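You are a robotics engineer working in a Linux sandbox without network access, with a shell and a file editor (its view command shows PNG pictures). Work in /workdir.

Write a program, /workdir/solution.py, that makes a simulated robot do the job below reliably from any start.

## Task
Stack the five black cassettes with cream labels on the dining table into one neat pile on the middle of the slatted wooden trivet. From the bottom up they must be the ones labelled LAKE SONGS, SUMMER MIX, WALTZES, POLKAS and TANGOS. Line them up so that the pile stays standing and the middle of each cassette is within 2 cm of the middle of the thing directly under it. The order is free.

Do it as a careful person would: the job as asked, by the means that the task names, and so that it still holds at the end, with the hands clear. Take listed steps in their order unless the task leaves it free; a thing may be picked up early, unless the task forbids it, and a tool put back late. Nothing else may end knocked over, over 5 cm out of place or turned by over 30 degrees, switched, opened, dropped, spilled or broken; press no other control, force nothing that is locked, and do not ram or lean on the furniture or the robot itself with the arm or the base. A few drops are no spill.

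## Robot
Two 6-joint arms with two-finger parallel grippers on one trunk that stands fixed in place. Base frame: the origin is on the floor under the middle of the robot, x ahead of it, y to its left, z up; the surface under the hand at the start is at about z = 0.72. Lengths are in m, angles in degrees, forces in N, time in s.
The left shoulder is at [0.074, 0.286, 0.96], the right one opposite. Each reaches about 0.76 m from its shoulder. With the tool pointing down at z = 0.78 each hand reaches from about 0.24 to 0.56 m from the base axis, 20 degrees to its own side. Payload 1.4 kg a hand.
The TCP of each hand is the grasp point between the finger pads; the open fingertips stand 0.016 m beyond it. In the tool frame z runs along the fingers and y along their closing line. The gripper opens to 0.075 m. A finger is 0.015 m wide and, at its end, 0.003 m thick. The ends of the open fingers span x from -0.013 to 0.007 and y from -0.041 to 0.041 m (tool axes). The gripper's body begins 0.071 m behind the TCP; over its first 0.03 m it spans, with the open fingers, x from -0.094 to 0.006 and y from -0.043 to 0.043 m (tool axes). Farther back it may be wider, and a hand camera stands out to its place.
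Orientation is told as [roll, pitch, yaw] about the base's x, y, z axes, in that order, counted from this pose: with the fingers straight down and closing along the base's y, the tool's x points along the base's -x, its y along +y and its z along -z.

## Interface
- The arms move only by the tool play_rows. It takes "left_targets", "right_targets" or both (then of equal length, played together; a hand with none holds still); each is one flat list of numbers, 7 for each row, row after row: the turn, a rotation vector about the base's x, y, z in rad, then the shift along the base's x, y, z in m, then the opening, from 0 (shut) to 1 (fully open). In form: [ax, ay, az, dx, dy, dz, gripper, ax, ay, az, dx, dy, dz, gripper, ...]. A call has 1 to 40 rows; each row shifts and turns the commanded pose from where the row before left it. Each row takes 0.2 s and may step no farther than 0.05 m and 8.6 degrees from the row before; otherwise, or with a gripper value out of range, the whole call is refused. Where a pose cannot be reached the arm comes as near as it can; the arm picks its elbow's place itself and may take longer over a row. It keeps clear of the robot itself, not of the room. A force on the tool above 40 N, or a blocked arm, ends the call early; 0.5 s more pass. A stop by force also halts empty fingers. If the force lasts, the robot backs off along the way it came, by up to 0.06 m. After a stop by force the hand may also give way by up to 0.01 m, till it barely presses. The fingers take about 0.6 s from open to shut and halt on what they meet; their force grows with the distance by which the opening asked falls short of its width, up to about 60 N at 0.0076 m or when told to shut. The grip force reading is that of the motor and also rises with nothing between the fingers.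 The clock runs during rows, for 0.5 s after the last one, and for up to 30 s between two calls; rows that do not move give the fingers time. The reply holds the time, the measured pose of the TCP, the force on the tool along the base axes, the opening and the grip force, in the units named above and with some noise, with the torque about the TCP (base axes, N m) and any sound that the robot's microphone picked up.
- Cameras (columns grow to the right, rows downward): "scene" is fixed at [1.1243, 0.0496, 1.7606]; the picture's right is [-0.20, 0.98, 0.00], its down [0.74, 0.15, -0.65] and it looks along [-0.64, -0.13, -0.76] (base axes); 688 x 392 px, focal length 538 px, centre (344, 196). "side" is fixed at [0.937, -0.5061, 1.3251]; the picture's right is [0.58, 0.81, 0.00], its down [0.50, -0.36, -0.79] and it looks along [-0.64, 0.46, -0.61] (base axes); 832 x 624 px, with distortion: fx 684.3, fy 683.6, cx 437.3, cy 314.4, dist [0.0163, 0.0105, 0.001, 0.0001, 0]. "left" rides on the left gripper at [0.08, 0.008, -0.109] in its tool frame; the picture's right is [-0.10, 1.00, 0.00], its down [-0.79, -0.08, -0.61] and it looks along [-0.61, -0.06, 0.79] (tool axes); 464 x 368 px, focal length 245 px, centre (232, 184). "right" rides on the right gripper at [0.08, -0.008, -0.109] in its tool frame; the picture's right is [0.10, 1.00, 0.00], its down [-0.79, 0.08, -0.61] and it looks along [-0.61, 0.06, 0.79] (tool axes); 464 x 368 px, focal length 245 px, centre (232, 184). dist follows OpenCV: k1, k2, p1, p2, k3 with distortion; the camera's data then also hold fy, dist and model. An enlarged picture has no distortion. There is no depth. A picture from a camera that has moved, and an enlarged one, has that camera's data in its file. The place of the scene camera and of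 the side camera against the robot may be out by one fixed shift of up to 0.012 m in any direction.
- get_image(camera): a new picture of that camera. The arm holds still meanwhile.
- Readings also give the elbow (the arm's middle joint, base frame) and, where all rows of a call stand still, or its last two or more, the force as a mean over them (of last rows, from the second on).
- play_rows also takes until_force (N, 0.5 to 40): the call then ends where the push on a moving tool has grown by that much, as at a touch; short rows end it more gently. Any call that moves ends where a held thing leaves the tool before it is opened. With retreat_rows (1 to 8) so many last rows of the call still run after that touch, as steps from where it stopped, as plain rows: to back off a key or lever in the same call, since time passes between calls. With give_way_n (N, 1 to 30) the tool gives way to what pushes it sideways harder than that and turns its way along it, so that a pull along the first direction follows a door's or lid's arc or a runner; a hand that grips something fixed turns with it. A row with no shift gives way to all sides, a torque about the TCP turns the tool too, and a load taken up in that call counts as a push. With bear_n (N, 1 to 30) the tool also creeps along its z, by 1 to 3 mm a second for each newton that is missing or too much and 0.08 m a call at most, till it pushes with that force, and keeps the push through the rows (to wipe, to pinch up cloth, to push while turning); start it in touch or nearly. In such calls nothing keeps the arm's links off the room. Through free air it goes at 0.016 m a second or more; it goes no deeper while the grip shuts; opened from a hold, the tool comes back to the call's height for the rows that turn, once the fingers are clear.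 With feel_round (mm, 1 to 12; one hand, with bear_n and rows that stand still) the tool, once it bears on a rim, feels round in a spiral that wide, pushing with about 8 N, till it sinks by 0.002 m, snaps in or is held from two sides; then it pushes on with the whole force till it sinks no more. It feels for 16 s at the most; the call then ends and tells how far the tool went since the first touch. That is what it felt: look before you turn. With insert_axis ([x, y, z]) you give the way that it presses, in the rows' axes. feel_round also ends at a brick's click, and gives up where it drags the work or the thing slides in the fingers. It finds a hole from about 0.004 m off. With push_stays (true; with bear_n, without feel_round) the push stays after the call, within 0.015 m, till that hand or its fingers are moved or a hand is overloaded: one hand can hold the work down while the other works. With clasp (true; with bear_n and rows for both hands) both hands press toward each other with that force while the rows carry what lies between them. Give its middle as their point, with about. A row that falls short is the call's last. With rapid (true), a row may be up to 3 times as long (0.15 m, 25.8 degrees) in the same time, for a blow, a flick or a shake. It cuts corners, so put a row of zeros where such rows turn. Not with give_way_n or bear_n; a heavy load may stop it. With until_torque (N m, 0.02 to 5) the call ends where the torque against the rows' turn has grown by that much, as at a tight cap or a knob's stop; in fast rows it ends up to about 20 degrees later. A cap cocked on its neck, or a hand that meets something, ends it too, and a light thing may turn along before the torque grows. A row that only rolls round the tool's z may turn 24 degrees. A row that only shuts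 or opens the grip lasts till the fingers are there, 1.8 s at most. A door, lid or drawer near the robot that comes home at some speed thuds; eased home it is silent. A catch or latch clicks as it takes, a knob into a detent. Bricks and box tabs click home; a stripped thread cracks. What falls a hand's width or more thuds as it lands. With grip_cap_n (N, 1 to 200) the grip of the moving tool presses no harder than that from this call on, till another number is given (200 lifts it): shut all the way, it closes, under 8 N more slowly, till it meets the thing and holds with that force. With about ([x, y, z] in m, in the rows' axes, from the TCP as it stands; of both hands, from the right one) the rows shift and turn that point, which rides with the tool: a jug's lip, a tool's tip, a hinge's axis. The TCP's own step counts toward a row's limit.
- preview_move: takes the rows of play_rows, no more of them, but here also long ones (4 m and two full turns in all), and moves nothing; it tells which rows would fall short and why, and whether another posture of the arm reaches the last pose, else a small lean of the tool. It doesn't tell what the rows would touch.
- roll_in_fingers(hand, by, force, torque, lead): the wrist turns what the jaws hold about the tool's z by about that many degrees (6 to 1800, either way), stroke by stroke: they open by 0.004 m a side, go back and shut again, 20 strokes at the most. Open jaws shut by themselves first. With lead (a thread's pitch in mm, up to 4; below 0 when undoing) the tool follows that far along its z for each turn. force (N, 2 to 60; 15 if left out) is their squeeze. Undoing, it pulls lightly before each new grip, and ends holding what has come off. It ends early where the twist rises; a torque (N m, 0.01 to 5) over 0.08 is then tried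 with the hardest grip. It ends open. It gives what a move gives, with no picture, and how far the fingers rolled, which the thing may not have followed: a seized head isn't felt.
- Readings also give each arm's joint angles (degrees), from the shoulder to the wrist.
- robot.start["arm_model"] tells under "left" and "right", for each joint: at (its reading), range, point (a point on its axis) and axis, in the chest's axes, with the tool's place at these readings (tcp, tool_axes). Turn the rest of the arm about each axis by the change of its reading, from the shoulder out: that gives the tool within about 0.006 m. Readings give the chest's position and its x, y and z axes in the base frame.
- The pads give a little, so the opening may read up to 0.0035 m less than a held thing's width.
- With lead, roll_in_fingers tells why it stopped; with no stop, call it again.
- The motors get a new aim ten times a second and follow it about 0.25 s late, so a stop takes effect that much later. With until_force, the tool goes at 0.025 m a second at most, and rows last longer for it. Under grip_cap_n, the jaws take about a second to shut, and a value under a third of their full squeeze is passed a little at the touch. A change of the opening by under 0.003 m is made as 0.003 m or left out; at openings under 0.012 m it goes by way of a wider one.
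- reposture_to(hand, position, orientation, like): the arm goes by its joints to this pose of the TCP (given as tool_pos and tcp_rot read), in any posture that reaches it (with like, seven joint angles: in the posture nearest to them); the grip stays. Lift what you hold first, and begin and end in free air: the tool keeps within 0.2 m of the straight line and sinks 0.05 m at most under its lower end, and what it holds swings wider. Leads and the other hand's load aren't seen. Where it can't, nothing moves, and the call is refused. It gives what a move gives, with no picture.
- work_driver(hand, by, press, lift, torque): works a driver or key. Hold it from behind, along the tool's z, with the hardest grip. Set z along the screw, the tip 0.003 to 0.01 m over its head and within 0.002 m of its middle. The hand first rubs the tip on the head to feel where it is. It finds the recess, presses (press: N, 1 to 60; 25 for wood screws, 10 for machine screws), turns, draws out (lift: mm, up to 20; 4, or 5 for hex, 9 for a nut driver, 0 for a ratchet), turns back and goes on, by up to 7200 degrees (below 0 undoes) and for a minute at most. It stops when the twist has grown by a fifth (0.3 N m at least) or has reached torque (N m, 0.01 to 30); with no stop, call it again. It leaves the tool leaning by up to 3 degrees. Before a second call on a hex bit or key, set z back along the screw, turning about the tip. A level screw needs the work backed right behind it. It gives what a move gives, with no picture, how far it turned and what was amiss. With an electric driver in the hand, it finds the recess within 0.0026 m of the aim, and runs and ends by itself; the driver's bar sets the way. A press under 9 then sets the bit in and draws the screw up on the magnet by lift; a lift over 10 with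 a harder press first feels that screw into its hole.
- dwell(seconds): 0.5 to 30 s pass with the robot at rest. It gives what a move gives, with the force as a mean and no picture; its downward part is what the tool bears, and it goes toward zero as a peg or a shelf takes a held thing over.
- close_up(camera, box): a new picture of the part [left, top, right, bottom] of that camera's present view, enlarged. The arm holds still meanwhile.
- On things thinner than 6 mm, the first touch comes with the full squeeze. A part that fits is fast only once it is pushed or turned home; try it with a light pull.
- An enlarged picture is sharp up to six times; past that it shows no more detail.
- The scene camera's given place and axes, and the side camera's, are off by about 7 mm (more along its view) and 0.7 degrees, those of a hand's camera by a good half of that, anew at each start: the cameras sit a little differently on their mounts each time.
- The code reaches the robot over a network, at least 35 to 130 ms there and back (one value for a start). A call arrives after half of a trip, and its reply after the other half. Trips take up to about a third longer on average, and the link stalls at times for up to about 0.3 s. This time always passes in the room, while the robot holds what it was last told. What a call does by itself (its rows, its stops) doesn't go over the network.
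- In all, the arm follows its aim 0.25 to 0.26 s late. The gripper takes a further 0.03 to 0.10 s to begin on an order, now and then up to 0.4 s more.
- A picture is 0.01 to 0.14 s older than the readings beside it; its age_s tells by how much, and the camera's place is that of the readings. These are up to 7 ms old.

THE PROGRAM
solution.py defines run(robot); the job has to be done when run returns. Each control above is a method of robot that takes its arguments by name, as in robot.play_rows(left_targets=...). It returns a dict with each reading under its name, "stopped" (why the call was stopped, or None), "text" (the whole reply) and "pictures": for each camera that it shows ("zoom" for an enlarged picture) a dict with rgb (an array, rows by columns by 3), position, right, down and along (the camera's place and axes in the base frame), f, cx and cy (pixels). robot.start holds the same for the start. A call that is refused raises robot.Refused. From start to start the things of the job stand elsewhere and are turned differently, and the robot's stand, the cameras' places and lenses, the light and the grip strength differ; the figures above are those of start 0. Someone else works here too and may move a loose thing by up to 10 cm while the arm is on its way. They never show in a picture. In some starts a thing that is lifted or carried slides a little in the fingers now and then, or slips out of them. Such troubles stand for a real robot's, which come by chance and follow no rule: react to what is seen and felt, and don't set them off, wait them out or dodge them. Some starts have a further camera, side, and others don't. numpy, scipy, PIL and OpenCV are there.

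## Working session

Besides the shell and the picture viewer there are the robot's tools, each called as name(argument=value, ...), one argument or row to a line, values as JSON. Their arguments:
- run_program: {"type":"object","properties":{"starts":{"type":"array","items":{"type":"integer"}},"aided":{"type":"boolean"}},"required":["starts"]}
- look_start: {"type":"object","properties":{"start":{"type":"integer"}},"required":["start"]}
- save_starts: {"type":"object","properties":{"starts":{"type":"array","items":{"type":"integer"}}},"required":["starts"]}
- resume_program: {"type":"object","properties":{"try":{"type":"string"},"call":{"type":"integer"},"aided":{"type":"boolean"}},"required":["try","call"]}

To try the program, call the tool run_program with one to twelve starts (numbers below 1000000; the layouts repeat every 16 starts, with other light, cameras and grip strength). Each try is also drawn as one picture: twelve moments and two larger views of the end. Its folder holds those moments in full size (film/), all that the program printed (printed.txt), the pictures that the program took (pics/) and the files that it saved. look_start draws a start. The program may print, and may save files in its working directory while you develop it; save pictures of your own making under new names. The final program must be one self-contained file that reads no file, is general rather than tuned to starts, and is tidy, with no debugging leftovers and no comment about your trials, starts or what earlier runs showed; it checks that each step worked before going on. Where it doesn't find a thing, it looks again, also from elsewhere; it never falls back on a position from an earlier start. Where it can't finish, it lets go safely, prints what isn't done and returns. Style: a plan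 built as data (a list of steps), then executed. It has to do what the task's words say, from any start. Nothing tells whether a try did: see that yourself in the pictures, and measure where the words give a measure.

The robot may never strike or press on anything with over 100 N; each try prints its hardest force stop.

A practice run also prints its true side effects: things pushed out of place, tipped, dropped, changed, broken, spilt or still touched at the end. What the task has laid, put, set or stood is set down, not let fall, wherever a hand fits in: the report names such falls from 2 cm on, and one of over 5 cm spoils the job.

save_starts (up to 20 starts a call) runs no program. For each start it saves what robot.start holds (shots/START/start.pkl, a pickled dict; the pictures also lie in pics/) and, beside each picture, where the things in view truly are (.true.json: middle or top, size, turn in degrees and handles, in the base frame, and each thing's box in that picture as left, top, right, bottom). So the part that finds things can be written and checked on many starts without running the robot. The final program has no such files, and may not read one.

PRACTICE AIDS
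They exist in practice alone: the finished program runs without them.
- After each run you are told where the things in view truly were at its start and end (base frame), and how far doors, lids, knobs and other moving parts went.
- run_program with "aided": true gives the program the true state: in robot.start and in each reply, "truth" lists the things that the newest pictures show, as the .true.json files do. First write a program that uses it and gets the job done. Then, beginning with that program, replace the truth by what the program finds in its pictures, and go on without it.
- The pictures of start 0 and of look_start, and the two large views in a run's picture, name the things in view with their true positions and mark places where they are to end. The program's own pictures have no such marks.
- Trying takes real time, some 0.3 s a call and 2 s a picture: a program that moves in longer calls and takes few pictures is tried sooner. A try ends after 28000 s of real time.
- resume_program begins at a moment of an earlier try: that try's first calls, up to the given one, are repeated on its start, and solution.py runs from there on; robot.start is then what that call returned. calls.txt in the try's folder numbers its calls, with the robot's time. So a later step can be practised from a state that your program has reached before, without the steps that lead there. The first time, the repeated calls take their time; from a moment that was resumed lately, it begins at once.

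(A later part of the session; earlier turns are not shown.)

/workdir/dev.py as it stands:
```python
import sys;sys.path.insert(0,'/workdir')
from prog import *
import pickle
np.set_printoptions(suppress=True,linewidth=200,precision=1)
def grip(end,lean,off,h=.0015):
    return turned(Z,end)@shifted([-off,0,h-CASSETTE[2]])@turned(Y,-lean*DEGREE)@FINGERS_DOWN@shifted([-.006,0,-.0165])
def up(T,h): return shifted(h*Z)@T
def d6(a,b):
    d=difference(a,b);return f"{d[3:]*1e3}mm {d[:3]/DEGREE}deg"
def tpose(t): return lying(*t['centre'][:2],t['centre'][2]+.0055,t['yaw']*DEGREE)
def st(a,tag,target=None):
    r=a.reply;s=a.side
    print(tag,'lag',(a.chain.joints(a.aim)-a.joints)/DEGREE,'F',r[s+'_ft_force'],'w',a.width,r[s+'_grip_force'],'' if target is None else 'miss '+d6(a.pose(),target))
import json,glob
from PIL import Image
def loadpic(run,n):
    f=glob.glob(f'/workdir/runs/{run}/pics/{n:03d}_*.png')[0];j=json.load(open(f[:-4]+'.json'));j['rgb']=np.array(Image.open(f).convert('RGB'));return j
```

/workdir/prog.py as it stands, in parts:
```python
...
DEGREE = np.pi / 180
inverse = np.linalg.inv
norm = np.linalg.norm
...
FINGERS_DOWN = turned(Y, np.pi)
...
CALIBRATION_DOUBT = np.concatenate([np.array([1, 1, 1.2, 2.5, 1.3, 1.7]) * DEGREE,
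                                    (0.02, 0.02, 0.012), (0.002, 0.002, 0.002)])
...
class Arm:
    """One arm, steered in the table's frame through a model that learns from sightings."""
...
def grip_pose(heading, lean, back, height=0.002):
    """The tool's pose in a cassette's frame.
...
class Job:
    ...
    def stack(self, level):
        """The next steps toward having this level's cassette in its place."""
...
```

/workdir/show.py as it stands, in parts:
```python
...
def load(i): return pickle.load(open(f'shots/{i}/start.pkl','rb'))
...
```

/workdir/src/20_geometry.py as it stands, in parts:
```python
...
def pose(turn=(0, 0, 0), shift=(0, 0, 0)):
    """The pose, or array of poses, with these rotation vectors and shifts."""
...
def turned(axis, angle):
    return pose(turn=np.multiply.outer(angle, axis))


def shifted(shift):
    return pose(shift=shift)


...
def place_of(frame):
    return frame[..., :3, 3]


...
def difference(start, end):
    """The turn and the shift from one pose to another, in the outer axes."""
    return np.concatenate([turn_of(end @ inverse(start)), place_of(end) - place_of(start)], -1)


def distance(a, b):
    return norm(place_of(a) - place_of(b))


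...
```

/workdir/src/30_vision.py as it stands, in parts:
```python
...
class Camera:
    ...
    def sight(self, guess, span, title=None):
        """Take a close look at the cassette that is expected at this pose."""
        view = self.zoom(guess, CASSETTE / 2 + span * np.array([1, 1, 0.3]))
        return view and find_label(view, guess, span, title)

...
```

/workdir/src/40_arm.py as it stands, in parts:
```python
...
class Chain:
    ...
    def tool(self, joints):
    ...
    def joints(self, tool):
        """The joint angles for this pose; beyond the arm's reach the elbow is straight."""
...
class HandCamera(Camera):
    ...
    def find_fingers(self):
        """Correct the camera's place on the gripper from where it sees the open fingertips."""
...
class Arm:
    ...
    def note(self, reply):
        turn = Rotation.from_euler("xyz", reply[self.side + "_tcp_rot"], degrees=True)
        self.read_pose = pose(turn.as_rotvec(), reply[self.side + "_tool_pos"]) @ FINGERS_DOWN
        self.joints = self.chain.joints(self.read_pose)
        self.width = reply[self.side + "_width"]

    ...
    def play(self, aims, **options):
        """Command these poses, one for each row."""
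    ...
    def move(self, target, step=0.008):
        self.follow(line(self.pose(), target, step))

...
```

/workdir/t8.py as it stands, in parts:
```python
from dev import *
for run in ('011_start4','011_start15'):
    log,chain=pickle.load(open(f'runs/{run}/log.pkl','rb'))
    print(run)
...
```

run_program(
  starts=[4],
  aided=true,
)

```text
start 4: the program ran to its end; ended at 33 s after 43 calls; force stops 0; side effects: none; picture: runs/013_start4/film.png
truly, at the start (base frame, m): cassette middle [0.546, 0.268, 0.725], turned -90.0 degrees; slatted trivet middle [0.67, -0.052, 0.724], turned -137.0 degrees; cassette middle [0.542, -0.27, 0.725], turned -90.0 degrees; cassette middle [0.378, 0.098, 0.725], turned -90.0 degrees; cassette middle [0.477, -0.023, 0.725], turned -90.0 degrees; cassette middle [0.402, -0.201, 0.725], turned -90.0 degrees
truly, at the end (base frame, m): cassette middle [0.546, 0.268, 0.725], turned -90.0 degrees; slatted trivet middle [0.67, -0.052, 0.724], turned -137.0 degrees; cassette middle [0.542, -0.27, 0.725], turned -90.0 degrees; cassette middle [0.378, 0.098, 0.725], turned -90.0 degrees; cassette middle [0.477, -0.023, 0.725], turned -90.0 degrees; cassette middle [0.402, -0.201, 0.725], turned -90.0 degrees
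e tool's z of: [120.0, -110.0]"] ['stopped', 'text', 't', 'chest position', 'chest axes', 'truth', 'pictures']
    t None [-1.4 -1.8 -1.3]mm [ 0.3  3.1 -0. ]deg
    t None [-1.4 -1.8 -1.4]mm [ 0.3  3.1 -0. ]deg
    t None [-1.4 -1.8 -1.4]mm [ 0.3  3.1 -0. ]deg
    t 32.6 [-1.4 -1.7 -1.4]mm [0.3 3.1 0. ]deg
{'stopped': None, 'text': 'every row is in reach', 'every row is in reach': '', 'truth': [{'name': 'cassette', 'centre': [0.546, 0.268, 0.725], 'size': [0.1, 0.064, 0.011], 'yaw': -90.0, 'tilt': 0, 'foot_top_z': [0.72, 0.731]}, {'name': 'slatted trivet', 'centre': [0.67, -0.052, 0.724], 'size': [0.164, 0.12, 0.008], 'yaw': -137.0, 'tilt': 0, 'foot_top_z': [0.72, 0.728]}, {'name': 'cassette', 'centre': [0.542, -0.27, 0.725], 'size': [0.1, 0.064, 0.011], 'yaw': -90.0, 'tilt': 0, 'foot_top_z': [0.72, 0.731]}, {'name': 'cassette', 'centre': [0.378, 0.098, 0.725], 'size': [0.1, 0.064, 0.011], 'yaw': -90.0, 'tilt': 0, 'foot_top_z': [0.72, 0.731]}, {'name': 'cassette', 'centre': [0.477, -0.023, 0.725], 'size': [0.1, 0.064, 0.011], 'yaw': -90.0, 'tilt': 0, 'foot_top_z': [0.72, 0.731]}, {'name': 'cassette', 'centre': [0.402, -0.201, 0.725], 'size': [0.1, 0.064, 0.011], 'yaw': -90.0, 'tilt': 0, 'foot_top_z': [0.72, 0.731]}], 'pictures': {}}
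{'stopped': None, 'text': "left hand would fall short: row 1 (row 1: the arm can't take that pose from this posture; short by 0.409 m and 0.0 degrees; no clear posture reaches the last pose from here)", 'left hand would fall short': "row 1 (row 1: the arm can't take that pose from this posture; short by 0.409 m and 0.0 degrees; no clear posture reaches the last pose from here)", 'truth': [{'name': 'cassette', 'centre': [0.546, 0.268, 0.725], 'size': [0.1, 0.064, 0.011], 'yaw': -90.0, 'tilt': 0, 'foot_top_z': [0.72, 0.731]}, {'name': 'slatted trivet', 'centre': [0.67, -0.052, 0.724], 'size': [0.164, 0.12, 0.008], 'yaw': -137.0, 'tilt': 0, 'foot_top_z': [0.72, 0.728]}, {'name': 'cassette', 'centre': [0.542, -0.27, 0.725], 'size': [0.1, 0.064, 0.011], 'yaw': -90.0, 'tilt': 0, 'foot_top_z': [0.72, 0.731]}, {'name': 'cassette', 'centre': [0.378, 0.098, 0.725], 'size': [0.1, 0.064, 0.011], 'yaw': -90.0, 'tilt': 0, 'foot_top_z': [0.72, 0.731]}, {'name': 'cassette', 'centre': [0.477, -0.023, 0.725], 'size': [0.1, 0.064, 0.011], 'yaw': -90.0, 'tilt': 0, 'foot_top_z': [0.72, 0.731]}, {'name': 'cassette', 'centre': [0.402, -0.201, 0.725], 'size': [0.1, 0.064, 0.011], 'yaw': -90.0, 'tilt': 0, 'foot_top_z': [0.72, 0.731]}], 'pictures': {}}
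```

```bash
cd /workdir; cut -c1-330 runs/013_start4/printed.txt | head -42 | sed "s/\['stopped', 'text'.*//"
```

```text
[[-148.0, 173.0], [-88.0, 118.0], [0.0, 0.0], [2.0, 175.0], [-88.0, 88.0], [2.0, 178.0], [-118.0, 118.0]]
(-90, 20, 0) want [  6.4  56.8  52.2  73.3 -19.9  96.8] q [  6.4  56.3  53.2  72.7 -19.8  96.6] [-1.3  0.3 -0.5]mm [0.1 0.  0.2]deg ['t: 5.2', "left joints allow a turn about the tool's z of: [20.0, -40.0]"] 
    t None [-2.1  0.6 -0.5]mm [0.1 0.  0.2]deg
    t None [-2.1  0.6 -0.6]mm [0.1 0.  0.2]deg
    t None [-2.2  0.6 -0.6]mm [0.1 0.  0.2]deg
    t 7.1 [-1.4  0.3 -0.6]mm [0.1 0.  0.2]deg
(-90, 20, 10) want [  7.1  41.   81.8  49.8 -21.1  97.5] q [  7.   41.2  83.1  49.3 -21.   97.5] [-5.3 -1.3 -6.8]mm [-0.1  0.9 -0.1]deg ['t: 8.5', "left joints allow a turn about the tool's z of: [20.0, -220.0]"] 
    t None [-5.9 -1.1 -6.3]mm [-0.1  0.8 -0.2]deg
    t None [-5.9 -1.1 -6.3]mm [-0.1  0.8 -0.2]deg
    t None [-5.8 -0.9 -6.4]mm [-0.1  0.8 -0.2]deg
    t 10.4 [-4.7 -1.4 -6.3]mm [-0.1  0.8 -0.2]deg
(-90, 20, 0) want [  6.4  56.8  52.2  73.3 -19.9  96.8] q [  6.4  57.4  51.5  73.5 -19.7  96.7] [ 1.3  0.6 -1.9]mm [0.2 0.1 0.1]deg ['t: 11.8', "left joints allow a turn about the tool's z of: [20.0, -40.0]"] 
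    t None [ 1.7  0.8 -0.7]mm [ 0.3 -0.2  0. ]deg
    t None [ 0.7  0.6 -1.7]mm [0.2 0.1 0. ]deg
    t None [ 0.4  0.6 -2. ]mm [0.2 0.1 0. ]deg
    t 13.6 [ 1.1  0.6 -2.1]mm [0.2 0.2 0. ]deg
(-90, 20, -5) want [  6.1  69.8  27.5  89.9 -19.4  96.4] q [  6.1  71.2  28.4  90.5 -19.3  96.5] [ -9.2  -0.6 -14.8]mm [-0.3  2.9 -0.1]deg ['t: 14.9', "left joints allow a turn about the tool's z of: [20.0, 0.0]"] 
    t None [ -9.8  -0.1 -16.5]mm [-0.3  3.  -0.1]deg
    t None [-10.2  -0.1 -17.3]mm [-0.3  3.1 -0.1]deg
    t None [-10.2  -0.1 -15.5]mm [-0.3  3.  -0.1]deg
    t 16.8 [-2.9  0.2 -8.6]mm [-0.1  1.   0. ]deg
(-90, 20, 0) want [  6.4  56.8  52.2  73.3 -19.9  96.8] q [  6.4  54.9  54.3  71.6 -19.9  96.8] [1.4 0.2 6.5]mm [ 0.1 -1.5  0. ]deg ['t: 18.0', "left joints allow a turn about the tool's z of: [20.0, -40.0]"] 
    t None [0.9 0.7 7.8]mm [ 0.1 -1.7  0.1]deg
    t None [1.7 0.5 8.3]mm [ 0.1 -1.8  0. ]deg
    t None [2.3 0.4 8.1]mm [ 0.1 -1.9  0. ]deg
    t 19.8 [-1.9 -0.4  3.4]mm [-0.  -0.5  0.1]deg
(-90, 45, 0) want [ 15.2  71.6  29.6  93.5 -43.  111. ] q [ 14.2  67.4  36.8  87.7 -40.3 108.7] [ 0.4 -0.7 -1.1]mm [ 3.3 -0.4  0. ]deg ['t: 21.6', "left joints allow a turn about the tool's z of: [0.0, 0.0]"] 
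    t None [-0.6  0.1 -1. ]mm [ 3.2 -0.4  0. ]deg
    t None [-0.6  0.2 -0.9]mm [ 3.2 -0.4  0. ]deg
    t None [-0.7  0.  -1. ]mm [ 3.2 -0.3  0. ]deg
    t 23.5 [ 0.1 -0.7 -1.2]mm [ 3.2 -0.3  0.1]deg
(-90, 45, 10) want [ 16.7  52.   67.8  67.1 -45.5 113.7] q [ 15.7  48.4  72.2  62.  -42.8 111.1] [1.6 0.2 4.9]mm [ 3.4 -1.6  0.7]deg ['t: 24.9', "left joints allow a turn about the tool's z of: [0.0, -230.0]"] 
    t None [-0.5  0.3  4.1]mm [ 3.3 -1.4  0.6]deg
    t None [-1.2  0.2  2.5]mm [ 3.3 -1.2  0.6]deg
    t None [-2.4 -0.1  2.2]mm [ 3.2 -0.9  0.6]deg
    t 26.7 [-0.4 -0.6  4.3]mm [ 3.2 -1.   0.7]deg
(0, 10, 0) want [-4.2 38.4 85.4 46.2  0.7 -4.2] q [-4.5 41.2 81.  50.9  0.8 -4.4] [-1.3 -1.9 -1.2]mm [ 0.3  3.1 -0.1]deg ['t: 30.7', "left joints allow a turn about the tool's z of: [120.0, -110.0]"] 
    t None [-1.4 -1.8 -1.3]mm [ 0.3  3.1 -0. ]deg
    t None [-1.4 -1.8 -1.4]mm [ 0.3  3.1 -0. ]deg
    t None [-1.4 -1.8 -1.4]mm [ 0.3  3.1 -0. ]deg
    t 32.6 [-1.4 -1.7 -1.4]mm [0.3 3.1 0. ]deg
{'stopped': None, 'text': 'every row is in reach', 'every row is in reach': '', 'truth': [{'name': 'cassette', 'centre': [0.546, 0.268, 0.725], 'size': [0.1, 0.064, 0.011], 'yaw': -90.0, 'tilt': 0, 'foot_top_z': [0.72, 0.731]}, {'name': 'slatted trivet', 'centre': [0.67, -0.052, 0.724], 'size': [0.164, 0.12, 0.008], 'yaw': -137.
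```

```bash
cd /workdir; cat > solution.py <<'E'
import sys;sys.path.insert(0,'/workdir')
from dev import *
def run(robot):
    a=Arm(robot,'left');out=open('out.txt','w')
    cs=[t for t in robot.start['truth'] if t['name']=='cassette']
    a.move(shifted([.25,.45,.98])@FINGERS_DOWN,.026);a.camera.find_fingers()
    def go(i,hd,lean,pitch,back=.07,js=2):
        W=tpose(cs[i])
        T=shifted(place_of(W))@turned(Y,-pitch*DEGREE)@grip_pose(hd*DEGREE,lean*DEGREE,back,.10)
        q=a.chain.joints(T);q0=a.chain.joints(a.aim)
        n=int(max(np.abs(q-q0)[:4].max()/DEGREE/js,np.abs(q-q0).max()/DEGREE/5,distance(T,a.aim)/.02))+1
        a.play(list(a.chain.tool(np.linspace(q0,q,n+1)[1:]))+[a.chain.tool(q)]*2)
        print((i,hd,lean,pitch,back,js),'want',q/DEGREE,file=out)
        for dt in (0,.5,.5,1,3):
            if dt:r=robot.dwell(seconds=dt);a.note(r)
            else:r=a.reply
            s=a.camera.sight(W,.05)
            true=s and W@inverse(inverse(a.pose())@s.pose)
            print('   t %.1f'%r['t'],'q-want',(a.joints-q)/DEGREE,'true-read',s and d6(a.read_pose,true),'true-q',s and (a.chain.joints(true)-a.joints)/DEGREE,file=out)
    go(0,-90,20,10);go(0,-90,20,0);go(0,-90,20,-2);go(0,-90,20,-3.5);go(0,-90,20,10);go(0,-90,20,0,js=8);go(0,-90,20,10,js=8)
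    go(0,-90,40,2)
    for b in(.12,.09,.075,.065):go(1,-50,35,0,b)
E
```

```text
(no output)
```

run_program(
  starts=[4],
  aided=true,
)

```text
start 4: the program ran to its end; ended at 144 s after 125 calls; force stops 0; side effects: none; picture: runs/014_start4/film.png
truly, at the start (base frame, m): cassette middle [0.546, 0.268, 0.725], turned -90.0 degrees; slatted trivet middle [0.67, -0.052, 0.724], turned -137.0 degrees; cassette middle [0.542, -0.27, 0.725], turned -90.0 degrees; cassette middle [0.378, 0.098, 0.725], turned -90.0 degrees; cassette middle [0.477, -0.023, 0.725], turned -90.0 degrees; cassette middle [0.402, -0.201, 0.725], turned -90.0 degrees
truly, at the end (base frame, m): cassette middle [0.546, 0.268, 0.725], turned -90.0 degrees; slatted trivet middle [0.67, -0.052, 0.724], turned -137.0 degrees; cassette middle [0.542, -0.27, 0.725], turned -90.0 degrees; cassette middle [0.378, 0.098, 0.725], turned -90.0 degrees; cassette middle [0.477, -0.023, 0.725], turned -90.0 degrees; cassette middle [0.402, -0.201, 0.725], turned -90.0 degrees; small dish middle [0.81, -0.372, 0.731], turned -90.0 degrees
```

```bash
cd /workdir; cat runs/014_start4/out.txt
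```

```text
(0, -90, 20, 10, 0.07, 2) want [  7.1  41.   81.8  49.8 -21.1  97.5]
   t 13.2 q-want [ 0.2 -0.6  0.2  0.4  0.4 -0.5] true-read [-3.3  7.4  8.2]mm [ 0.5 -5.7  1.7]deg true-q [ 1.  -6.   9.4 -9.4 -0.2 -0.8]
   t 14.3 q-want [ 0.2 -0.6  0.3  0.4  0.4 -0.5] true-read [-3.4  7.4  8.1]mm [ 0.4 -5.8  1.7]deg true-q [ 1.  -6.1  9.5 -9.5 -0.2 -0.8]
   t 15.5 q-want [ 0.2 -0.6  0.2  0.4  0.4 -0.4] true-read [-3.1  7.6  8.9]mm [ 0.6 -5.7  1.7]deg true-q [ 1.  -6.   9.2 -9.1 -0.  -0.8]
   t 17.2 q-want [ 0.2 -0.6  0.2  0.4  0.4 -0.4] true-read [-2.8  7.3  7.7]mm [ 0.3 -5.5  1.7]deg true-q [ 1.  -5.7  9.  -9.  -0.3 -0.8]
   t 20.9 q-want [ 0.2 -0.6  0.2  0.4  0.4 -0.4] true-read [-2.9  7.2  7.7]mm [ 0.3 -5.6  1.7]deg true-q [ 1.  -5.8  9.1 -9.2 -0.3 -0.8]
(0, -90, 20, 0, 0.07, 2) want [  6.4  56.8  52.2  73.3 -19.9  96.8]
   t 25.0 q-want [ 0.2 -0.1 -0.7  0.6 -0.2  0.1] true-read [-4.5  7.4  3.8]mm [ 0.7 -5.8  1.6]deg true-q [  0.9  -8.9  15.7 -12.9  -0.   -0.7]
   t 26.2 q-want [ 0.2 -0.1 -0.7  0.6 -0.2  0.1] true-read [-4.9  7.1  2.9]mm [ 0.4 -5.8  1.8]deg true-q [  1.   -9.1  16.2 -13.3  -0.3  -0.9]
   t 27.5 q-want [ 0.2 -0.1 -0.7  0.6 -0.2  0.1] true-read [-4.8  7.1  2.8]mm [ 0.4 -5.8  1.8]deg true-q [  1.   -9.   16.  -13.2  -0.3  -0.9]
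   t 29.2 q-want [ 0.2 -0.1 -0.7  0.6 -0.2  0.1] true-read [-4.7  7.   2.7]mm [ 0.4 -5.7  1.7]deg true-q [  1.   -8.8  15.8 -13.   -0.3  -0.8]
   t 32.9 q-want [ 0.2 -0.1 -0.6  0.5 -0.2  0.1] true-read [-4.4  7.1  2.6]mm [ 0.3 -5.6  1.7]deg true-q [  1.   -8.6  15.4 -12.7  -0.3  -0.7]
(0, -90, 20, -2, 0.07, 2) want [  6.3  61.5  43.4  79.4 -19.7  96.6]
   t 35.0 q-want [ 0.1 -0.7  0.3 -0.  -0.1  0.2] true-read [-6.3  6.7  1.7]mm [ 0.6 -5.6  1.7]deg true-q [  0.9 -10.5  19.2 -14.7  -0.1  -0.8]
   t 36.2 q-want [ 0.1 -0.7  0.3 -0.1 -0.1  0.2] true-read [-6.2  6.7  1.7]mm [ 0.6 -5.6  1.7]deg true-q [  0.9 -10.4  19.  -14.5  -0.1  -0.8]
   t 37.4 q-want [ 0.1 -0.7  0.3 -0.1 -0.1  0.2] true-read [-6.3  6.7  1.8]mm [ 0.6 -5.6  1.7]deg true-q [  0.9 -10.3  18.9 -14.5  -0.   -0.8]
   t 39.1 q-want [ 0.1 -0.7  0.4 -0.2 -0.2  0.1] true-read [-6.4  6.7  1.8]mm [ 0.6 -5.6  1.5]deg true-q [  0.9 -10.4  19.1 -14.6  -0.1  -0.7]
   t 42.8 q-want [ 0.1 -0.8  0.5 -0.2 -0.2  0.1] true-read [-6.4  6.6  1.6]mm [ 0.6 -5.7  1.5]deg true-q [  0.9 -10.4  19.1 -14.6  -0.1  -0.7]
(0, -90, 20, -3.5, 0.07, 2) want [  6.2  66.1  34.5  85.1 -19.5  96.5]
   t 44.9 q-want [ 0.1  1.5 -2.7  1.5 -0.2  0.2] true-read [-8.8  6.9  2.8]mm [ 0.6 -6.4  1.6]deg true-q [  1.  -15.   27.7 -19.4  -0.2  -0.7]
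   t 46.1 q-want [ 0.1  1.4 -2.2  1.5 -0.3  0.2] true-read [-13.7   6.3  -1.2]mm [ 0.6 -5.7  1.6]deg true-q [  0.9 -15.2  28.9 -19.8  -0.1  -0.7]
   t 47.3 q-want [ 0.1  1.3 -2.   1.4 -0.3  0.2] true-read [-13.6   6.4  -1.3]mm [ 0.6 -5.7  1.6]deg true-q [  1.  -15.1  28.8 -19.7  -0.1  -0.7]
   t 49.0 q-want [ 0.1  1.3 -2.   1.4 -0.3  0.2] true-read [-13.6   6.2  -1.3]mm [ 0.6 -5.6  1.6]deg true-q [  0.9 -14.9  28.5 -19.5  -0.1  -0.7]
   t 52.7 q-want [ 0.1  1.3 -1.9  1.4 -0.3  0.2] true-read [-13.5   6.2  -1.4]mm [ 0.6 -5.5  1.7]deg true-q [  0.9 -14.8  28.3 -19.3  -0.1  -0.8]
(0, -90, 20, 10, 0.07, 2) want [  7.1  41.   81.8  49.8 -21.1  97.5]
   t 58.6 q-want [-0.2  1.3 -1.1  0.8  0.3 -0.3] true-read [-2.8  5.4  7.9]mm [ 0.5 -5.7  1.5]deg true-q [ 0.7 -6.   9.4 -9.4 -0.1 -0.8]
   t 59.8 q-want [-0.2  1.2 -1.1  0.8  0.3 -0.3] true-read [-2.2  5.4  8.2]mm [ 0.5 -5.5  1.3]deg true-q [ 0.7 -5.7  8.9 -8.9 -0.1 -0.6]
   t 61.0 q-want [-0.2  1.2 -1.1  0.8  0.3 -0.3] true-read [-2.2  5.4  8.2]mm [ 0.5 -5.5  1.3]deg true-q [ 0.7 -5.8  8.9 -8.9 -0.1 -0.6]
   t 62.7 q-want [-0.2  1.2 -1.1  0.8  0.3 -0.3] true-read [-2.5  5.4  8.2]mm [ 0.6 -5.6  1.3]deg true-q [ 0.7 -5.9  9.2 -9.1 -0.  -0.7]
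   t 66.4 q-want [-0.2  1.2 -0.9  0.8  0.3 -0.3] true-read [-1.7  5.4  7.6]mm [ 0.3 -5.3  1.3]deg true-q [ 0.8 -5.4  8.5 -8.6 -0.2 -0.6]
(0, -90, 20, 0, 0.07, 8) want [  6.4  56.8  52.2  73.3 -19.9  96.8]
   t 68.7 q-want [ 0.1 -0.5 -0.3  0.4 -0.   0.1] true-read [-4.6  7.4  3.5]mm [ 0.6 -5.8  1.7]deg true-q [  1.   -8.9  15.7 -12.9  -0.1  -0.7]
   t 69.9 q-want [ 0.1 -0.5 -0.4  0.4 -0.   0.1] true-read [-4.2  7.2  2.6]mm [ 0.4 -5.6  1.5]deg true-q [  1.   -8.4  15.1 -12.4  -0.3  -0.6]
   t 71.1 q-want [ 0.1 -0.5 -0.4  0.4 -0.   0.1] true-read [-4.1  7.2  2.2]mm [ 0.3 -5.5  1.5]deg true-q [  1.   -8.3  14.9 -12.3  -0.4  -0.6]
   t 72.8 q-want [ 0.1 -0.5 -0.3  0.4 -0.   0.1] true-read [-4.5  7.5  3.9]mm [ 0.7 -5.7  1.6]deg true-q [  0.9  -8.8  15.4 -12.6   0.   -0.7]
   t 76.5 q-want [ 0.1 -0.3 -0.5  0.6 -0.   0.1] true-read [-4.3  7.2  2.8]mm [ 0.5 -5.6  1.6]deg true-q [  1.   -8.6  15.4 -12.6  -0.2  -0.7]
(0, -90, 20, 10, 0.07, 8) want [  7.1  41.   81.8  49.8 -21.1  97.5]
   t 78.8 q-want [-0.3  0.9 -0.5  0.4  0.5 -0.5] true-read [-2.3  5.3  8.4]mm [ 0.5 -5.6  1.3]deg true-q [ 0.7 -5.8  9.  -9.  -0.1 -0.6]
   t 80.0 q-want [-0.3  0.9 -0.5  0.4  0.5 -0.5] true-read [-2.   5.4  8.4]mm [ 0.5 -5.5  1.2]deg true-q [ 0.7 -5.7  8.7 -8.7 -0.1 -0.6]
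   t 81.2 q-want [-0.3  0.9 -0.5  0.4  0.5 -0.5] true-read [-2.   5.3  8.3]mm [ 0.5 -5.4  1.2]deg true-q [ 0.7 -5.6  8.6 -8.7 -0.1 -0.6]
   t 82.9 q-want [-0.3  0.9 -0.5  0.4  0.5 -0.5] true-read [-2.2  5.4  8.5]mm [ 0.5 -5.5  1.3]deg true-q [ 0.7 -5.7  8.7 -8.7 -0.1 -0.6]
   t 86.6 q-want [-0.3  0.9 -0.5  0.4  0.5 -0.5] true-read [-1.8  5.4  8.2]mm [ 0.4 -5.4  1.2]deg true-q [ 0.7 -5.5  8.5 -8.5 -0.2 -0.6]
(0, -90, 40, 2, 0.07, 2) want [ 13.9  61.6  47.2  80.7 -39.1 108. ]
   t 91.4 q-want [-0.2 -0.5  0.2  0.1  0.3 -0.1] true-read [-7.2  6.6  0.1]mm [ 1.4 -5.3  1.2]deg true-q [  1.   -9.4  17.3 -13.6   0.1  -0.3]
   t 92.5 q-want [-0.2 -0.5  0.2  0.1  0.3 -0.1] true-read [-7.1  6.8  0.2]mm [ 1.5 -5.3  1.2]deg true-q [  1.   -9.3  17.1 -13.5   0.1  -0.3]
   t 93.8 q-want [-0.2 -0.6  0.3 -0.   0.3 -0.2] true-read [-7.1  6.6  0.1]mm [ 1.5 -5.3  1.1]deg true-q [  0.9  -9.2  17.  -13.3   0.1  -0.2]
   t 95.5 q-want [-0.2 -0.6  0.3 -0.   0.3 -0.2] true-read [-7.1  6.8  0.1]mm [ 1.4 -5.3  1.1]deg true-q [  1.   -9.3  17.1 -13.4   0.1  -0.2]
   t 99.3 q-want [-0.1 -0.5  0.2  0.1  0.3 -0.2] true-read [-7.1  6.6 -0.1]mm [ 1.4 -5.3  1.1]deg true-q [  1.   -9.2  17.1 -13.5   0.1  -0.2]
(1, -50, 35, 0, 0.12, 2) want [-49.7  69.7  32.8  42.6  -0.2   0.2]
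   t 106.0 q-want [ 5.4 -0.8  1.1  3.5 -3.8  8.9] true-read [-10.3  -6.8   7.3]mm [-4.2 -3.6  1.2]deg true-q [ -1.3 -10.3  20.5 -15.9   1.   -2.3]
   t 107.2 q-want [ 5.4 -0.8  1.   3.6 -3.9  9. ] true-read [-10.1  -6.8   7.1]mm [-4.2 -3.6  1.3]deg true-q [ -1.2 -10.3  20.5 -15.9   1.   -2.4]
   t 108.5 q-want [ 5.4 -0.8  0.9  3.6 -3.9  9. ] true-read [-10.2  -6.7   7.2]mm [-4.2 -3.6  1.3]deg true-q [ -1.2 -10.3  20.6 -15.9   1.   -2.4]
   t 110.2 q-want [ 5.4 -0.8  0.9  3.6 -3.9  9. ] true-read [-10.2  -6.7   7.5]mm [-4.2 -3.5  1.4]deg true-q [ -1.2 -10.3  20.3 -15.7   1.1  -2.4]
   t 113.9 q-want [ 5.4 -0.7  0.9  3.7 -3.9  9. ] true-read [-10.1  -6.7   7.5]mm [-4.2 -3.5  1.4]deg true-q [ -1.2 -10.3  20.5 -15.8   1.1  -2.4]
(1, -50, 35, 0, 0.09, 2) want [-49.7  79.6  13.8  51.7  -0.2   0.2]
   t 117.0 q-want [ 5.3 -2.8  5.8  0.6 -3.5  8.9] true-read [-14.3  -2.3  10.2]mm [-4.7 -3.9  1.3]deg true-q [ -1.2 -17.7  35.  -23.5   0.9  -2.3]
   t 118.2 q-want [ 5.3 -2.2  4.8  1.4 -3.6  8.9] true-read [-17.    0.6   5.1]mm [-4.2 -3.4  1.3]deg true-q [ -1.2 -18.4  37.2 -24.3   0.9  -2.4]
   t 119.4 q-want [ 5.3 -2.3  5.2  1.2 -3.6  8.9] true-read [-17.    0.6   4.9]mm [-4.2 -3.4  1.3]deg true-q [ -1.2 -18.2  36.9 -24.2   0.9  -2.4]
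   t 121.1 q-want [ 5.3 -2.5  5.6  1.  -3.6  8.9] true-read [-17.1   0.6   5.1]mm [-4.1 -3.4  1.3]deg true-q [ -1.2 -18.   36.4 -23.9   0.9  -2.4]
   t 124.8 q-want [ 5.3 -2.7  5.9  0.8 -3.6  8.9] true-read [-17.3   0.6   5.1]mm [-4.1 -3.4  1.3]deg true-q [ -1.2 -17.9  36.2 -23.7   1.   -2.4]
(1, -50, 35, 0, 0.075, 2) want [-49.7  79.8  13.8  51.4  -0.2   0.2]
   t 126.4 q-want [ 5.3 -2.1  4.2  2.  -3.6  8.9] true-read [-17.1   0.7   4.9]mm [-4.2 -3.5  1.3]deg true-q [ -1.2 -18.7  38.  -24.8   1.   -2.3]
   t 127.6 q-want [ 5.3 -2.2  4.3  1.9 -3.6  8.9] true-read [-17.1   0.7   4.9]mm [-4.2 -3.5  1.3]deg true-q [ -1.2 -18.7  37.9 -24.7   1.   -2.4]
   t 128.8 q-want [ 5.3 -2.2  4.3  1.9 -3.6  8.9] true-read [-17.1   0.8   4.9]mm [-4.2 -3.4  1.3]deg true-q [ -1.2 -18.7  37.8 -24.6   0.9  -2.3]
   t 130.4 q-want [ 5.3 -2.4  4.7  1.7 -3.6  8.9] true-read [-17.2   0.7   5. ]mm [-4.2 -3.4  1.3]deg true-q [ -1.2 -18.5  37.4 -24.5   1.   -2.4]
   t 134.1 q-want [ 5.3 -2.6  5.2  1.5 -3.6  8.9] true-read [-17.    0.6   4.7]mm [-4.2 -3.5  1.3]deg true-q [ -1.2 -18.2  37.  -24.3   1.   -2.4]
(1, -50, 35, 0, 0.065, 2) want [-49.7  80.   13.8  51.2  -0.2   0.2]
   t 135.9 q-want [ 5.3 -2.9  5.5  1.2 -3.6  8.9] true-read [-17.2   0.6   5.2]mm [-4.1 -3.5  1.3]deg true-q [ -1.2 -18.1  36.6 -24.    1.   -2.4]
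   t 137.1 q-want [ 5.3 -2.9  5.5  1.2 -3.6  8.9] true-read [-17.3   0.9   5.3]mm [-4.1 -3.5  1.3]deg true-q [ -1.2 -18.2  36.8 -24.    1.   -2.3]
   t 138.2 q-want [ 5.3 -1.7  3.1  2.6 -3.6  8.9] true-read [-17.3   0.9   5.2]mm [-4.2 -3.5  1.3]deg true-q [ -1.2 -19.3  39.1 -25.4   1.   -2.3]
   t 139.9 q-want [ 5.3 -1.8  3.2  2.5 -3.6  8.9] true-read [-17.4   1.    5.5]mm [-4.2 -3.4  1.3]deg true-q [ -1.2 -19.3  38.9 -25.2   1.   -2.4]
   t 143.6 q-want [ 5.3 -2.2  4.2  2.  -3.6  8.9] true-read [-17.4   1.    5.4]mm [-4.1 -3.4  1.3]deg true-q [ -1.2 -18.8  38.  -24.7   1.   -2.4]
```

```bash
cd /workdir; cat > t9.py <<'E'
from dev import *
np.set_printoptions(precision=2)
def jac(chain,q):
    T=chain.tool(q);return np.stack([difference(T,chain.tool(q+1e-5*e))/1e-5 for e in np.eye(6)],-1)
def A(chain,q,c): return shifted(c[6:9])@chain.tool(q+c[:6])@shifted(c[9:12])
def mkB(a):
    def B(chain,q,c):
        T0,T=chain.tool(q),chain.tool(q+c[:6]);T=T.copy();T[...,:3,3]=place_of(T0)+a*(place_of(T)-place_of(T0))
        return shifted(c[6:9])@T@shifted(c[9:12])
    return B
def mkC(a):
    def C(chain,q,c):
        J=jac(chain,q);e=J@c[:6];e[...,3:]*=a
        dq=np.linalg.solve(J,e[...,None])[...,0]
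        return shifted(c[6:9])@chain.tool(q+dq)@shifted(c[9:12])
    return C
D=np.concatenate([np.array([2,2,2,2.5,2,2])*DEGREE,(.008,.008,.008),(.002,.002,.002)])
models={'A':(A,CALIBRATION_DOUBT)}
for a in (.1,.2,.3,.4,.5):models[f'B{a}']=(mkB(a),D);models[f'C{a}']=(mkC(a),D)
for run,drop in (('011_start4',[5,6,7,8,9,10]),('011_start15',[5,8,10])):
    log,chain=pickle.load(open(f'runs/{run}/log.pkl','rb'))
    log=[l for i,l in enumerate(log) if i not in drop and l['ih'] is not None]
    q=np.array([l['q'] for l in log]);ih=np.array([l['ih'] for l in log]);W=np.array([l['W'] for l in log])
    doubt=np.repeat([.4*DEGREE,.002],3)
    for n,(m,P) in models.items():
        def fit(idx):
            return least_squares(lambda s:np.append(difference(m(chain,q[idx],s*P)@ih[idx],W[idx])/doubt,s),np.zeros(12)).x*P
        c=fit(np.arange(len(q)));r=difference(m(chain,q,c)@ih,W)
        rng=np.random.default_rng(0);es=[]
        for k in range(8):
            idx=rng.choice(len(q),3,replace=False);cc=fit(idx);es.append(norm(difference(m(chain,q,cc)@ih,W)[:,3:],axis=1))
        print(run,n,'rms',r[:,3:].std(0)*1e3,r[:,:3].std(0)/DEGREE,'pred3 rms %.1f max %.1f'%(np.sqrt(np.mean(np.square(es)))*1e3,np.max(es)*1e3),c[:6]/DEGREE,c[6:]*1e3)
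E
python t9.py
```

```text
011_start4 A rms [1.12 0.77 0.78] [0.08 0.26 0.12] pred3 rms 2.7 max 7.0 [ 0.38 -0.04 -0.13 -5.87 -0.17 -1.19] [-26.27  -1.41   0.37   1.06   0.36  -1.98]
011_start4 B0.1 rms [1.83 5.42 5.5 ] [0.08 0.27 0.12] pred3 rms 10.5 max 21.5 [ 0.44  8.12 -7.65 -6.7  -0.2  -1.14] [-7.36 -4.31  5.13  1.43 -1.07 -3.37]
011_start4 C0.1 rms [2.14 5.53 5.27] [0.08 0.27 0.12] pred3 rms 10.6 max 22.3 [ 0.4   8.75 -7.82 -7.15 -0.18 -1.18] [-6.58 -4.57  4.84  2.05 -0.95 -2.98]
011_start4 B0.2 rms [1.72 3.77 4.54] [0.08 0.27 0.12] pred3 rms 9.3 max 20.3 [ 0.48  8.92 -8.13 -6.97 -0.23 -1.12] [-13.07  -3.27   6.93   1.21  -0.5   -3.9 ]
011_start4 C0.2 rms [1.91 3.76 4.41] [0.08 0.27 0.12] pred3 rms 9.4 max 20.5 [ 0.45  9.42 -8.3  -7.3  -0.21 -1.13] [-12.9   -3.27   6.49   1.67  -0.44  -3.33]
011_start4 B0.3 rms [1.63 2.7  3.91] [0.08 0.27 0.12] pred3 rms 8.0 max 19.0 [ 0.47  7.12 -6.66 -6.62 -0.24 -1.13] [-16.9   -2.57   7.05   1.08  -0.15  -4.01]
011_start4 C0.3 rms [1.74 2.68 3.86] [0.08 0.27 0.12] pred3 rms 8.1 max 18.9 [ 0.45  7.32 -6.76 -6.72 -0.22 -1.14] [-16.85  -2.5    6.45   1.43  -0.13  -3.44]
011_start4 B0.4 rms [1.5  2.03 3.38] [0.08 0.27 0.12] pred3 rms 7.0 max 17.7 [ 0.45  5.21 -5.02 -6.34 -0.24 -1.15] [-19.34  -2.15   6.32   1.02   0.04  -3.87]
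011_start4 C0.4 rms [1.56 2.02 3.37] [0.08 0.27 0.12] pred3 rms 7.0 max 17.7 [ 0.43  5.29 -5.08 -6.36 -0.22 -1.16] [-19.29  -2.06   5.75   1.28   0.04  -3.38]
011_start4 B0.5 rms [1.35 1.57 2.89] [0.08 0.27 0.12] pred3 rms 6.0 max 16.5 [ 0.44  3.67 -3.63 -6.18 -0.23 -1.16] [-21.02  -1.9    5.33   1.     0.13  -3.62]
011_start4 C0.5 rms [1.37 1.58 2.88] [0.08 0.27 0.12] pred3 rms 6.0 max 16.4 [ 0.42  3.71 -3.66 -6.19 -0.22 -1.17] [-20.95  -1.81   4.89   1.19   0.12  -3.23]
011_start15 A rms [1.06 1.08 0.84] [0.35 0.2  0.18] pred3 rms 2.8 max 8.1 [ 0.07  0.31  0.27 -3.67 -1.11 -0.71] [-12.73   2.8    3.17   1.61   0.14  -2.26]
011_start15 B0.1 rms [1.14 2.45 3.43] [0.34 0.21 0.18] pred3 rms 6.1 max 12.1 [-0.07  5.03 -3.26 -4.99 -1.14 -0.84] [-3.   -0.6   1.93  2.02 -0.38 -3.85]
011_start15 C0.1 rms [1.21 2.51 3.37] [0.34 0.21 0.18] pred3 rms 6.2 max 12.6 [-0.09  5.3  -3.25 -5.26 -1.17 -0.86] [-2.74 -0.69  1.91  2.24 -0.31 -3.77]
011_start15 B0.2 rms [1.07 1.82 2.83] [0.34 0.21 0.18] pred3 rms 5.6 max 11.5 [-0.06  5.34 -3.09 -5.45 -1.15 -0.83] [-5.82 -0.03  4.38  1.96 -0.04 -3.79]
011_start15 C0.2 rms [1.1  1.84 2.79] [0.34 0.21 0.18] pred3 rms 5.6 max 11.7 [-0.07  5.53 -3.04 -5.68 -1.18 -0.84] [-5.74 -0.08  4.4   2.13 -0.   -3.61]
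011_start15 B0.3 rms [0.99 1.46 2.46] [0.34 0.21 0.18] pred3 rms 5.1 max 11.3 [-0.06  4.23 -2.29 -5.13 -1.15 -0.83] [-7.61  0.51  5.35  1.9   0.13 -3.65]
011_start15 C0.3 rms [0.99 1.48 2.45] [0.34 0.21 0.18] pred3 rms 5.1 max 11.3 [-0.07  4.3  -2.23 -5.25 -1.18 -0.84] [-7.54  0.48  5.31  2.03  0.14 -3.47]
011_start15 B0.4 rms [0.91 1.25 2.17] [0.34 0.21 0.18] pred3 rms 4.6 max 11.0 [-0.06  3.16 -1.58 -4.77 -1.15 -0.83] [-8.79  1.01  5.5   1.84  0.19 -3.49]
011_start15 C0.4 rms [0.9  1.27 2.16] [0.34 0.21 0.18] pred3 rms 4.6 max 11.0 [-0.06  3.18 -1.53 -4.83 -1.17 -0.84] [-8.71  0.99  5.44  1.94  0.19 -3.33]
011_start15 B0.5 rms [0.86 1.13 1.9 ] [0.34 0.21 0.18] pred3 rms 4.2 max 10.7 [-0.05  2.32 -1.03 -4.47 -1.15 -0.82] [-9.66  1.45  5.29  1.78  0.21 -3.31]
011_start15 C0.5 rms [0.84 1.13 1.9 ] [0.34 0.21 0.18] pred3 rms 4.2 max 10.7 [-0.05  2.33 -0.99 -4.51 -1.16 -0.83] [-9.58  1.44  5.23  1.87  0.2  -3.18]
```

```bash
cd /workdir; cat show.py ed.py build.sh; cat t7.py | head -50; python - <<'E'
import pickle
for i in range(16):
    s=pickle.load(open(f'shots/{i}/start.pkl','rb'));print(i,list(s['pictures']),s['chest position'])
E
for i in 16 17 18 19 20 21 22 23 24 25 26 27 28 29 30 31; do ls runs/00[45]_start$i/pics | grep -c side; done | tr '\n' ' '
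```

```text
import pickle,json,numpy as np,cv2,sys
def load(i): return pickle.load(open(f'shots/{i}/start.pkl','rb'))
def truth(i):
    out=[]
    import glob
    for f in sorted(glob.glob(f'shots/{i}/pics/*.true.json')):
        for t in json.load(open(f))['things']:
            if not any(o['name']==t['name'] and o['centre']==t['centre'] for o in out): out.append(t)
    return out
if __name__=='__main__':
    for i in range(16):
        s=load(i)
        print(i,list(s['pictures']),s['left_tool_pos'],s['right_tool_pos'],s['chest position'],s['left_tcp_rot'],s['right_tcp_rot'])
        for c,p in s['pictures'].items(): print('    cam',c,p['rgb'].shape,p['position'],p['f'],p.get('dist'))
        for t in truth(i): print('      ',t['name'],t['centre'],t['size'],t['yaw'],t['tilt'],t['foot_top_z'])
def sub(f,*pairs):
    p='/workdir/src/'+f;s=open(p).read()
    for a,b in zip(pairs[::2],pairs[1::2]):
        assert s.count(a)==1,(f,s.count(a),a)
        s=s.replace(a,b)
    open(p,'w').write(s)
#!/bin/bash
cd /workdir; cat src/[0-9]*.py > prog.py; python3 -c "import prog" 
from vis1 import *;import pickle,glob,time
np.set_printoptions(suppress=True,linewidth=200)
ZT=.7255
CT2=template(pattern,(.048,.030),.002,.0015)
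def slats(p):
    x,y=p[...,0],p[...,1]
    gap=(np.abs(x)<.078)&(np.abs(y)<.060)&(np.abs((x+.0071)%.0142-.0071)<.0032)&(np.abs(np.abs(y)-.040)>.0025)
    return (1-gap).astype('f4')
TT2=template(slats,(.10,.076),.002,.0015);TT1=template(slats,(.105,.08),.001,.001)
def peaks(hits,apart,n):
    keep=[]
    for s,m in hits:
        if all(np.linalg.norm(m[:3,3]-k[:3,3])>apart for _,k in keep):keep.append((s,m))
        if len(keep)==n:break
    return keep
texts={};TEXT=grid(np.arange(-.043,.0431,.00025),np.arange(.0240,.0044,-.00025))
for f in sorted(glob.glob('runs/00[45]_*/log.pkl')):
  D=pickle.load(open(f,'rb'));T=D['truth']
  for cam in('scene','side'):
    P={l['tag']:l['pic'] for l in D['log'] if l['kind']=='pic' and l['cam']==cam}
    v=View(P['wide']);t0=time.time();I=inv(v.pose)
    hits=peaks(search(v,[I@pose([0,0,a],[.5,0,.731]) for a in np.radians(np.arange(0,360,10))],.55,CT2,.002,.006,count=5),.05,7)
    sc=[];fa=[]
    for s,m in hits:
        w=v.pose@m;d=min(np.linalg.norm(w[:2,3]-t['centre'][:2]) for t in T[:5]);(sc if d<.04 else fa).append(round(s,2))
    t1=time.time();L=np.log(v.rgb[...,0].astype('f4')+20)
    th=peaks(search(v,[I@pose([0,0,a],[.5,0,ZT]) for a in np.radians(np.arange(0,180,3))],.4,TT2,.002,.006,img=L,floor=.03),.1,2)
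    w=v.pose@th[0][1];t2=time.time()
    err=[];ws=[]
    for i in range(5):
        if ('zoom',i) not in P:continue
        z=View(P['zoom',i]);W=pose([0,0,-np.pi/2],[*T[i]['centre'][:2],.731])
        q,s,m,inl,rms,bl,sd=track(z,W,sigma=(.1,.1,.1,1,1,1));ww=z.pose@m
        if q<.6 or inl<.8:print('   weak',i,q,inl)
        ws.append(ww);texts.setdefault(i,[]).append((z.sample(z.project(apply(m,TEXT)),z.rgb[...,0].astype('f4')),z.f/m[2,3]))
    C=np.array([x[:3,3] for x in ws]);Tc=np.array([T[i]['centre'] for i in range(5) if ('zoom',i) in P])+[0,0,.006]
    Rr=Rotation.align_vectors(Tc-Tc.mean(0),C-C.mean(0))[0].as_matrix();fix=pose(Rr,Tc.mean(0)-Rr@C.mean(0))
    res=(apply(fix,C)-Tc)*1e3;tilt=[np.degrees(np.arccos((fix@x)[2,2])) for x in ws];o=''
    if ('zoom',5) in P:
        z=View(P['zoom',5]);z.pose=fix@z.pose;w=fix@w;y0=np.arctan2(w[1,0],w[0,0]);L=np.log(cv2.GaussianBlur(z.rgb[...,0].astype('f4'),(0,0),1)+20)
        hh=search(z,[inv(z.pose)@pose([0,0,y0+a],[*w[:2,3],ZT]) for a in np.radians(np.arange(-4,4.1,1))],.035,TT1,.001,.008,img=L,floor=.03,count=2,apart=.008)
        pk=peaks(hh,.008,2);e=inv(pose([0,0,np.radians(T[5]['yaw'])],T[5]['centre']))@z.pose@pk[0][1]
        o='fine %.2f %.2f'%(pk[0][0],pk[1][0])+str(np.round(e[:2,3]*1e3,1))+' %.1f'%((np.degrees(np.arctan2(e[1,0],e[0,0]))+90)%180-90)
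    print(f[14:16],cam[:4],min(sc+[9]),len(sc),max(fa),'| off',np.round((C-Tc).mean(0)*1e3),'res %.1f tilt %.1f'%(np.abs(res).max(),max(tilt)),'| tv %.2f %.2f'%(th[0][0],th[1][0]),o,'%.1f %.1f'%(t1-t0,t2-t1))
pickle.dump(texts,open('texts.pkl','wb'))
0 ['scene', 'right', 'left', 'side'] [-0.0001, -0.0, 0.9601]
1 ['scene', 'right', 'left', 'side'] [-0.0, -0.0001, 0.9601]
2 ['scene', 'right', 'left', 'side'] [0.0001, 0.0001, 0.9602]
3 ['scene', 'right', 'left', 'side'] [-0.0001, 0.0001, 0.9601]
4 ['scene', 'right', 'left', 'side'] [-0.0, -0.0, 0.9599]
5 ['scene', 'right', 'left', 'side'] [0.0001, 0.0, 0.9599]
6 ['scene', 'right', 'left', 'side'] [0.0002, 0.0001, 0.9601]
7 ['scene', 'right', 'left', 'side'] [0.0001, 0.0001, 0.9601]
8 ['scene', 'right', 'left', 'side'] [-0.0, -0.0001, 0.9599]
9 ['scene', 'right', 'left', 'side'] [-0.0001, 0.0001, 0.9602]
10 ['scene', 'right', 'left', 'side'] [-0.0001, 0.0001, 0.9601]
11 ['scene', 'right', 'left', 'side'] [-0.0003, 0.0001, 0.9598]
12 ['scene', 'right', 'left', 'side'] [-0.0, 0.0002, 0.96]
13 ['scene', 'right', 'left', 'side'] [0.0002, -0.0001, 0.9601]
14 ['scene', 'right', 'left', 'side'] [-0.0002, -0.0001, 0.9603]
15 ['scene', 'right', 'left', 'side'] [-0.0001, -0.0001, 0.96]
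4 4 4 4 4 4 4 4 4 4 4 4 4 4 4 4 
```

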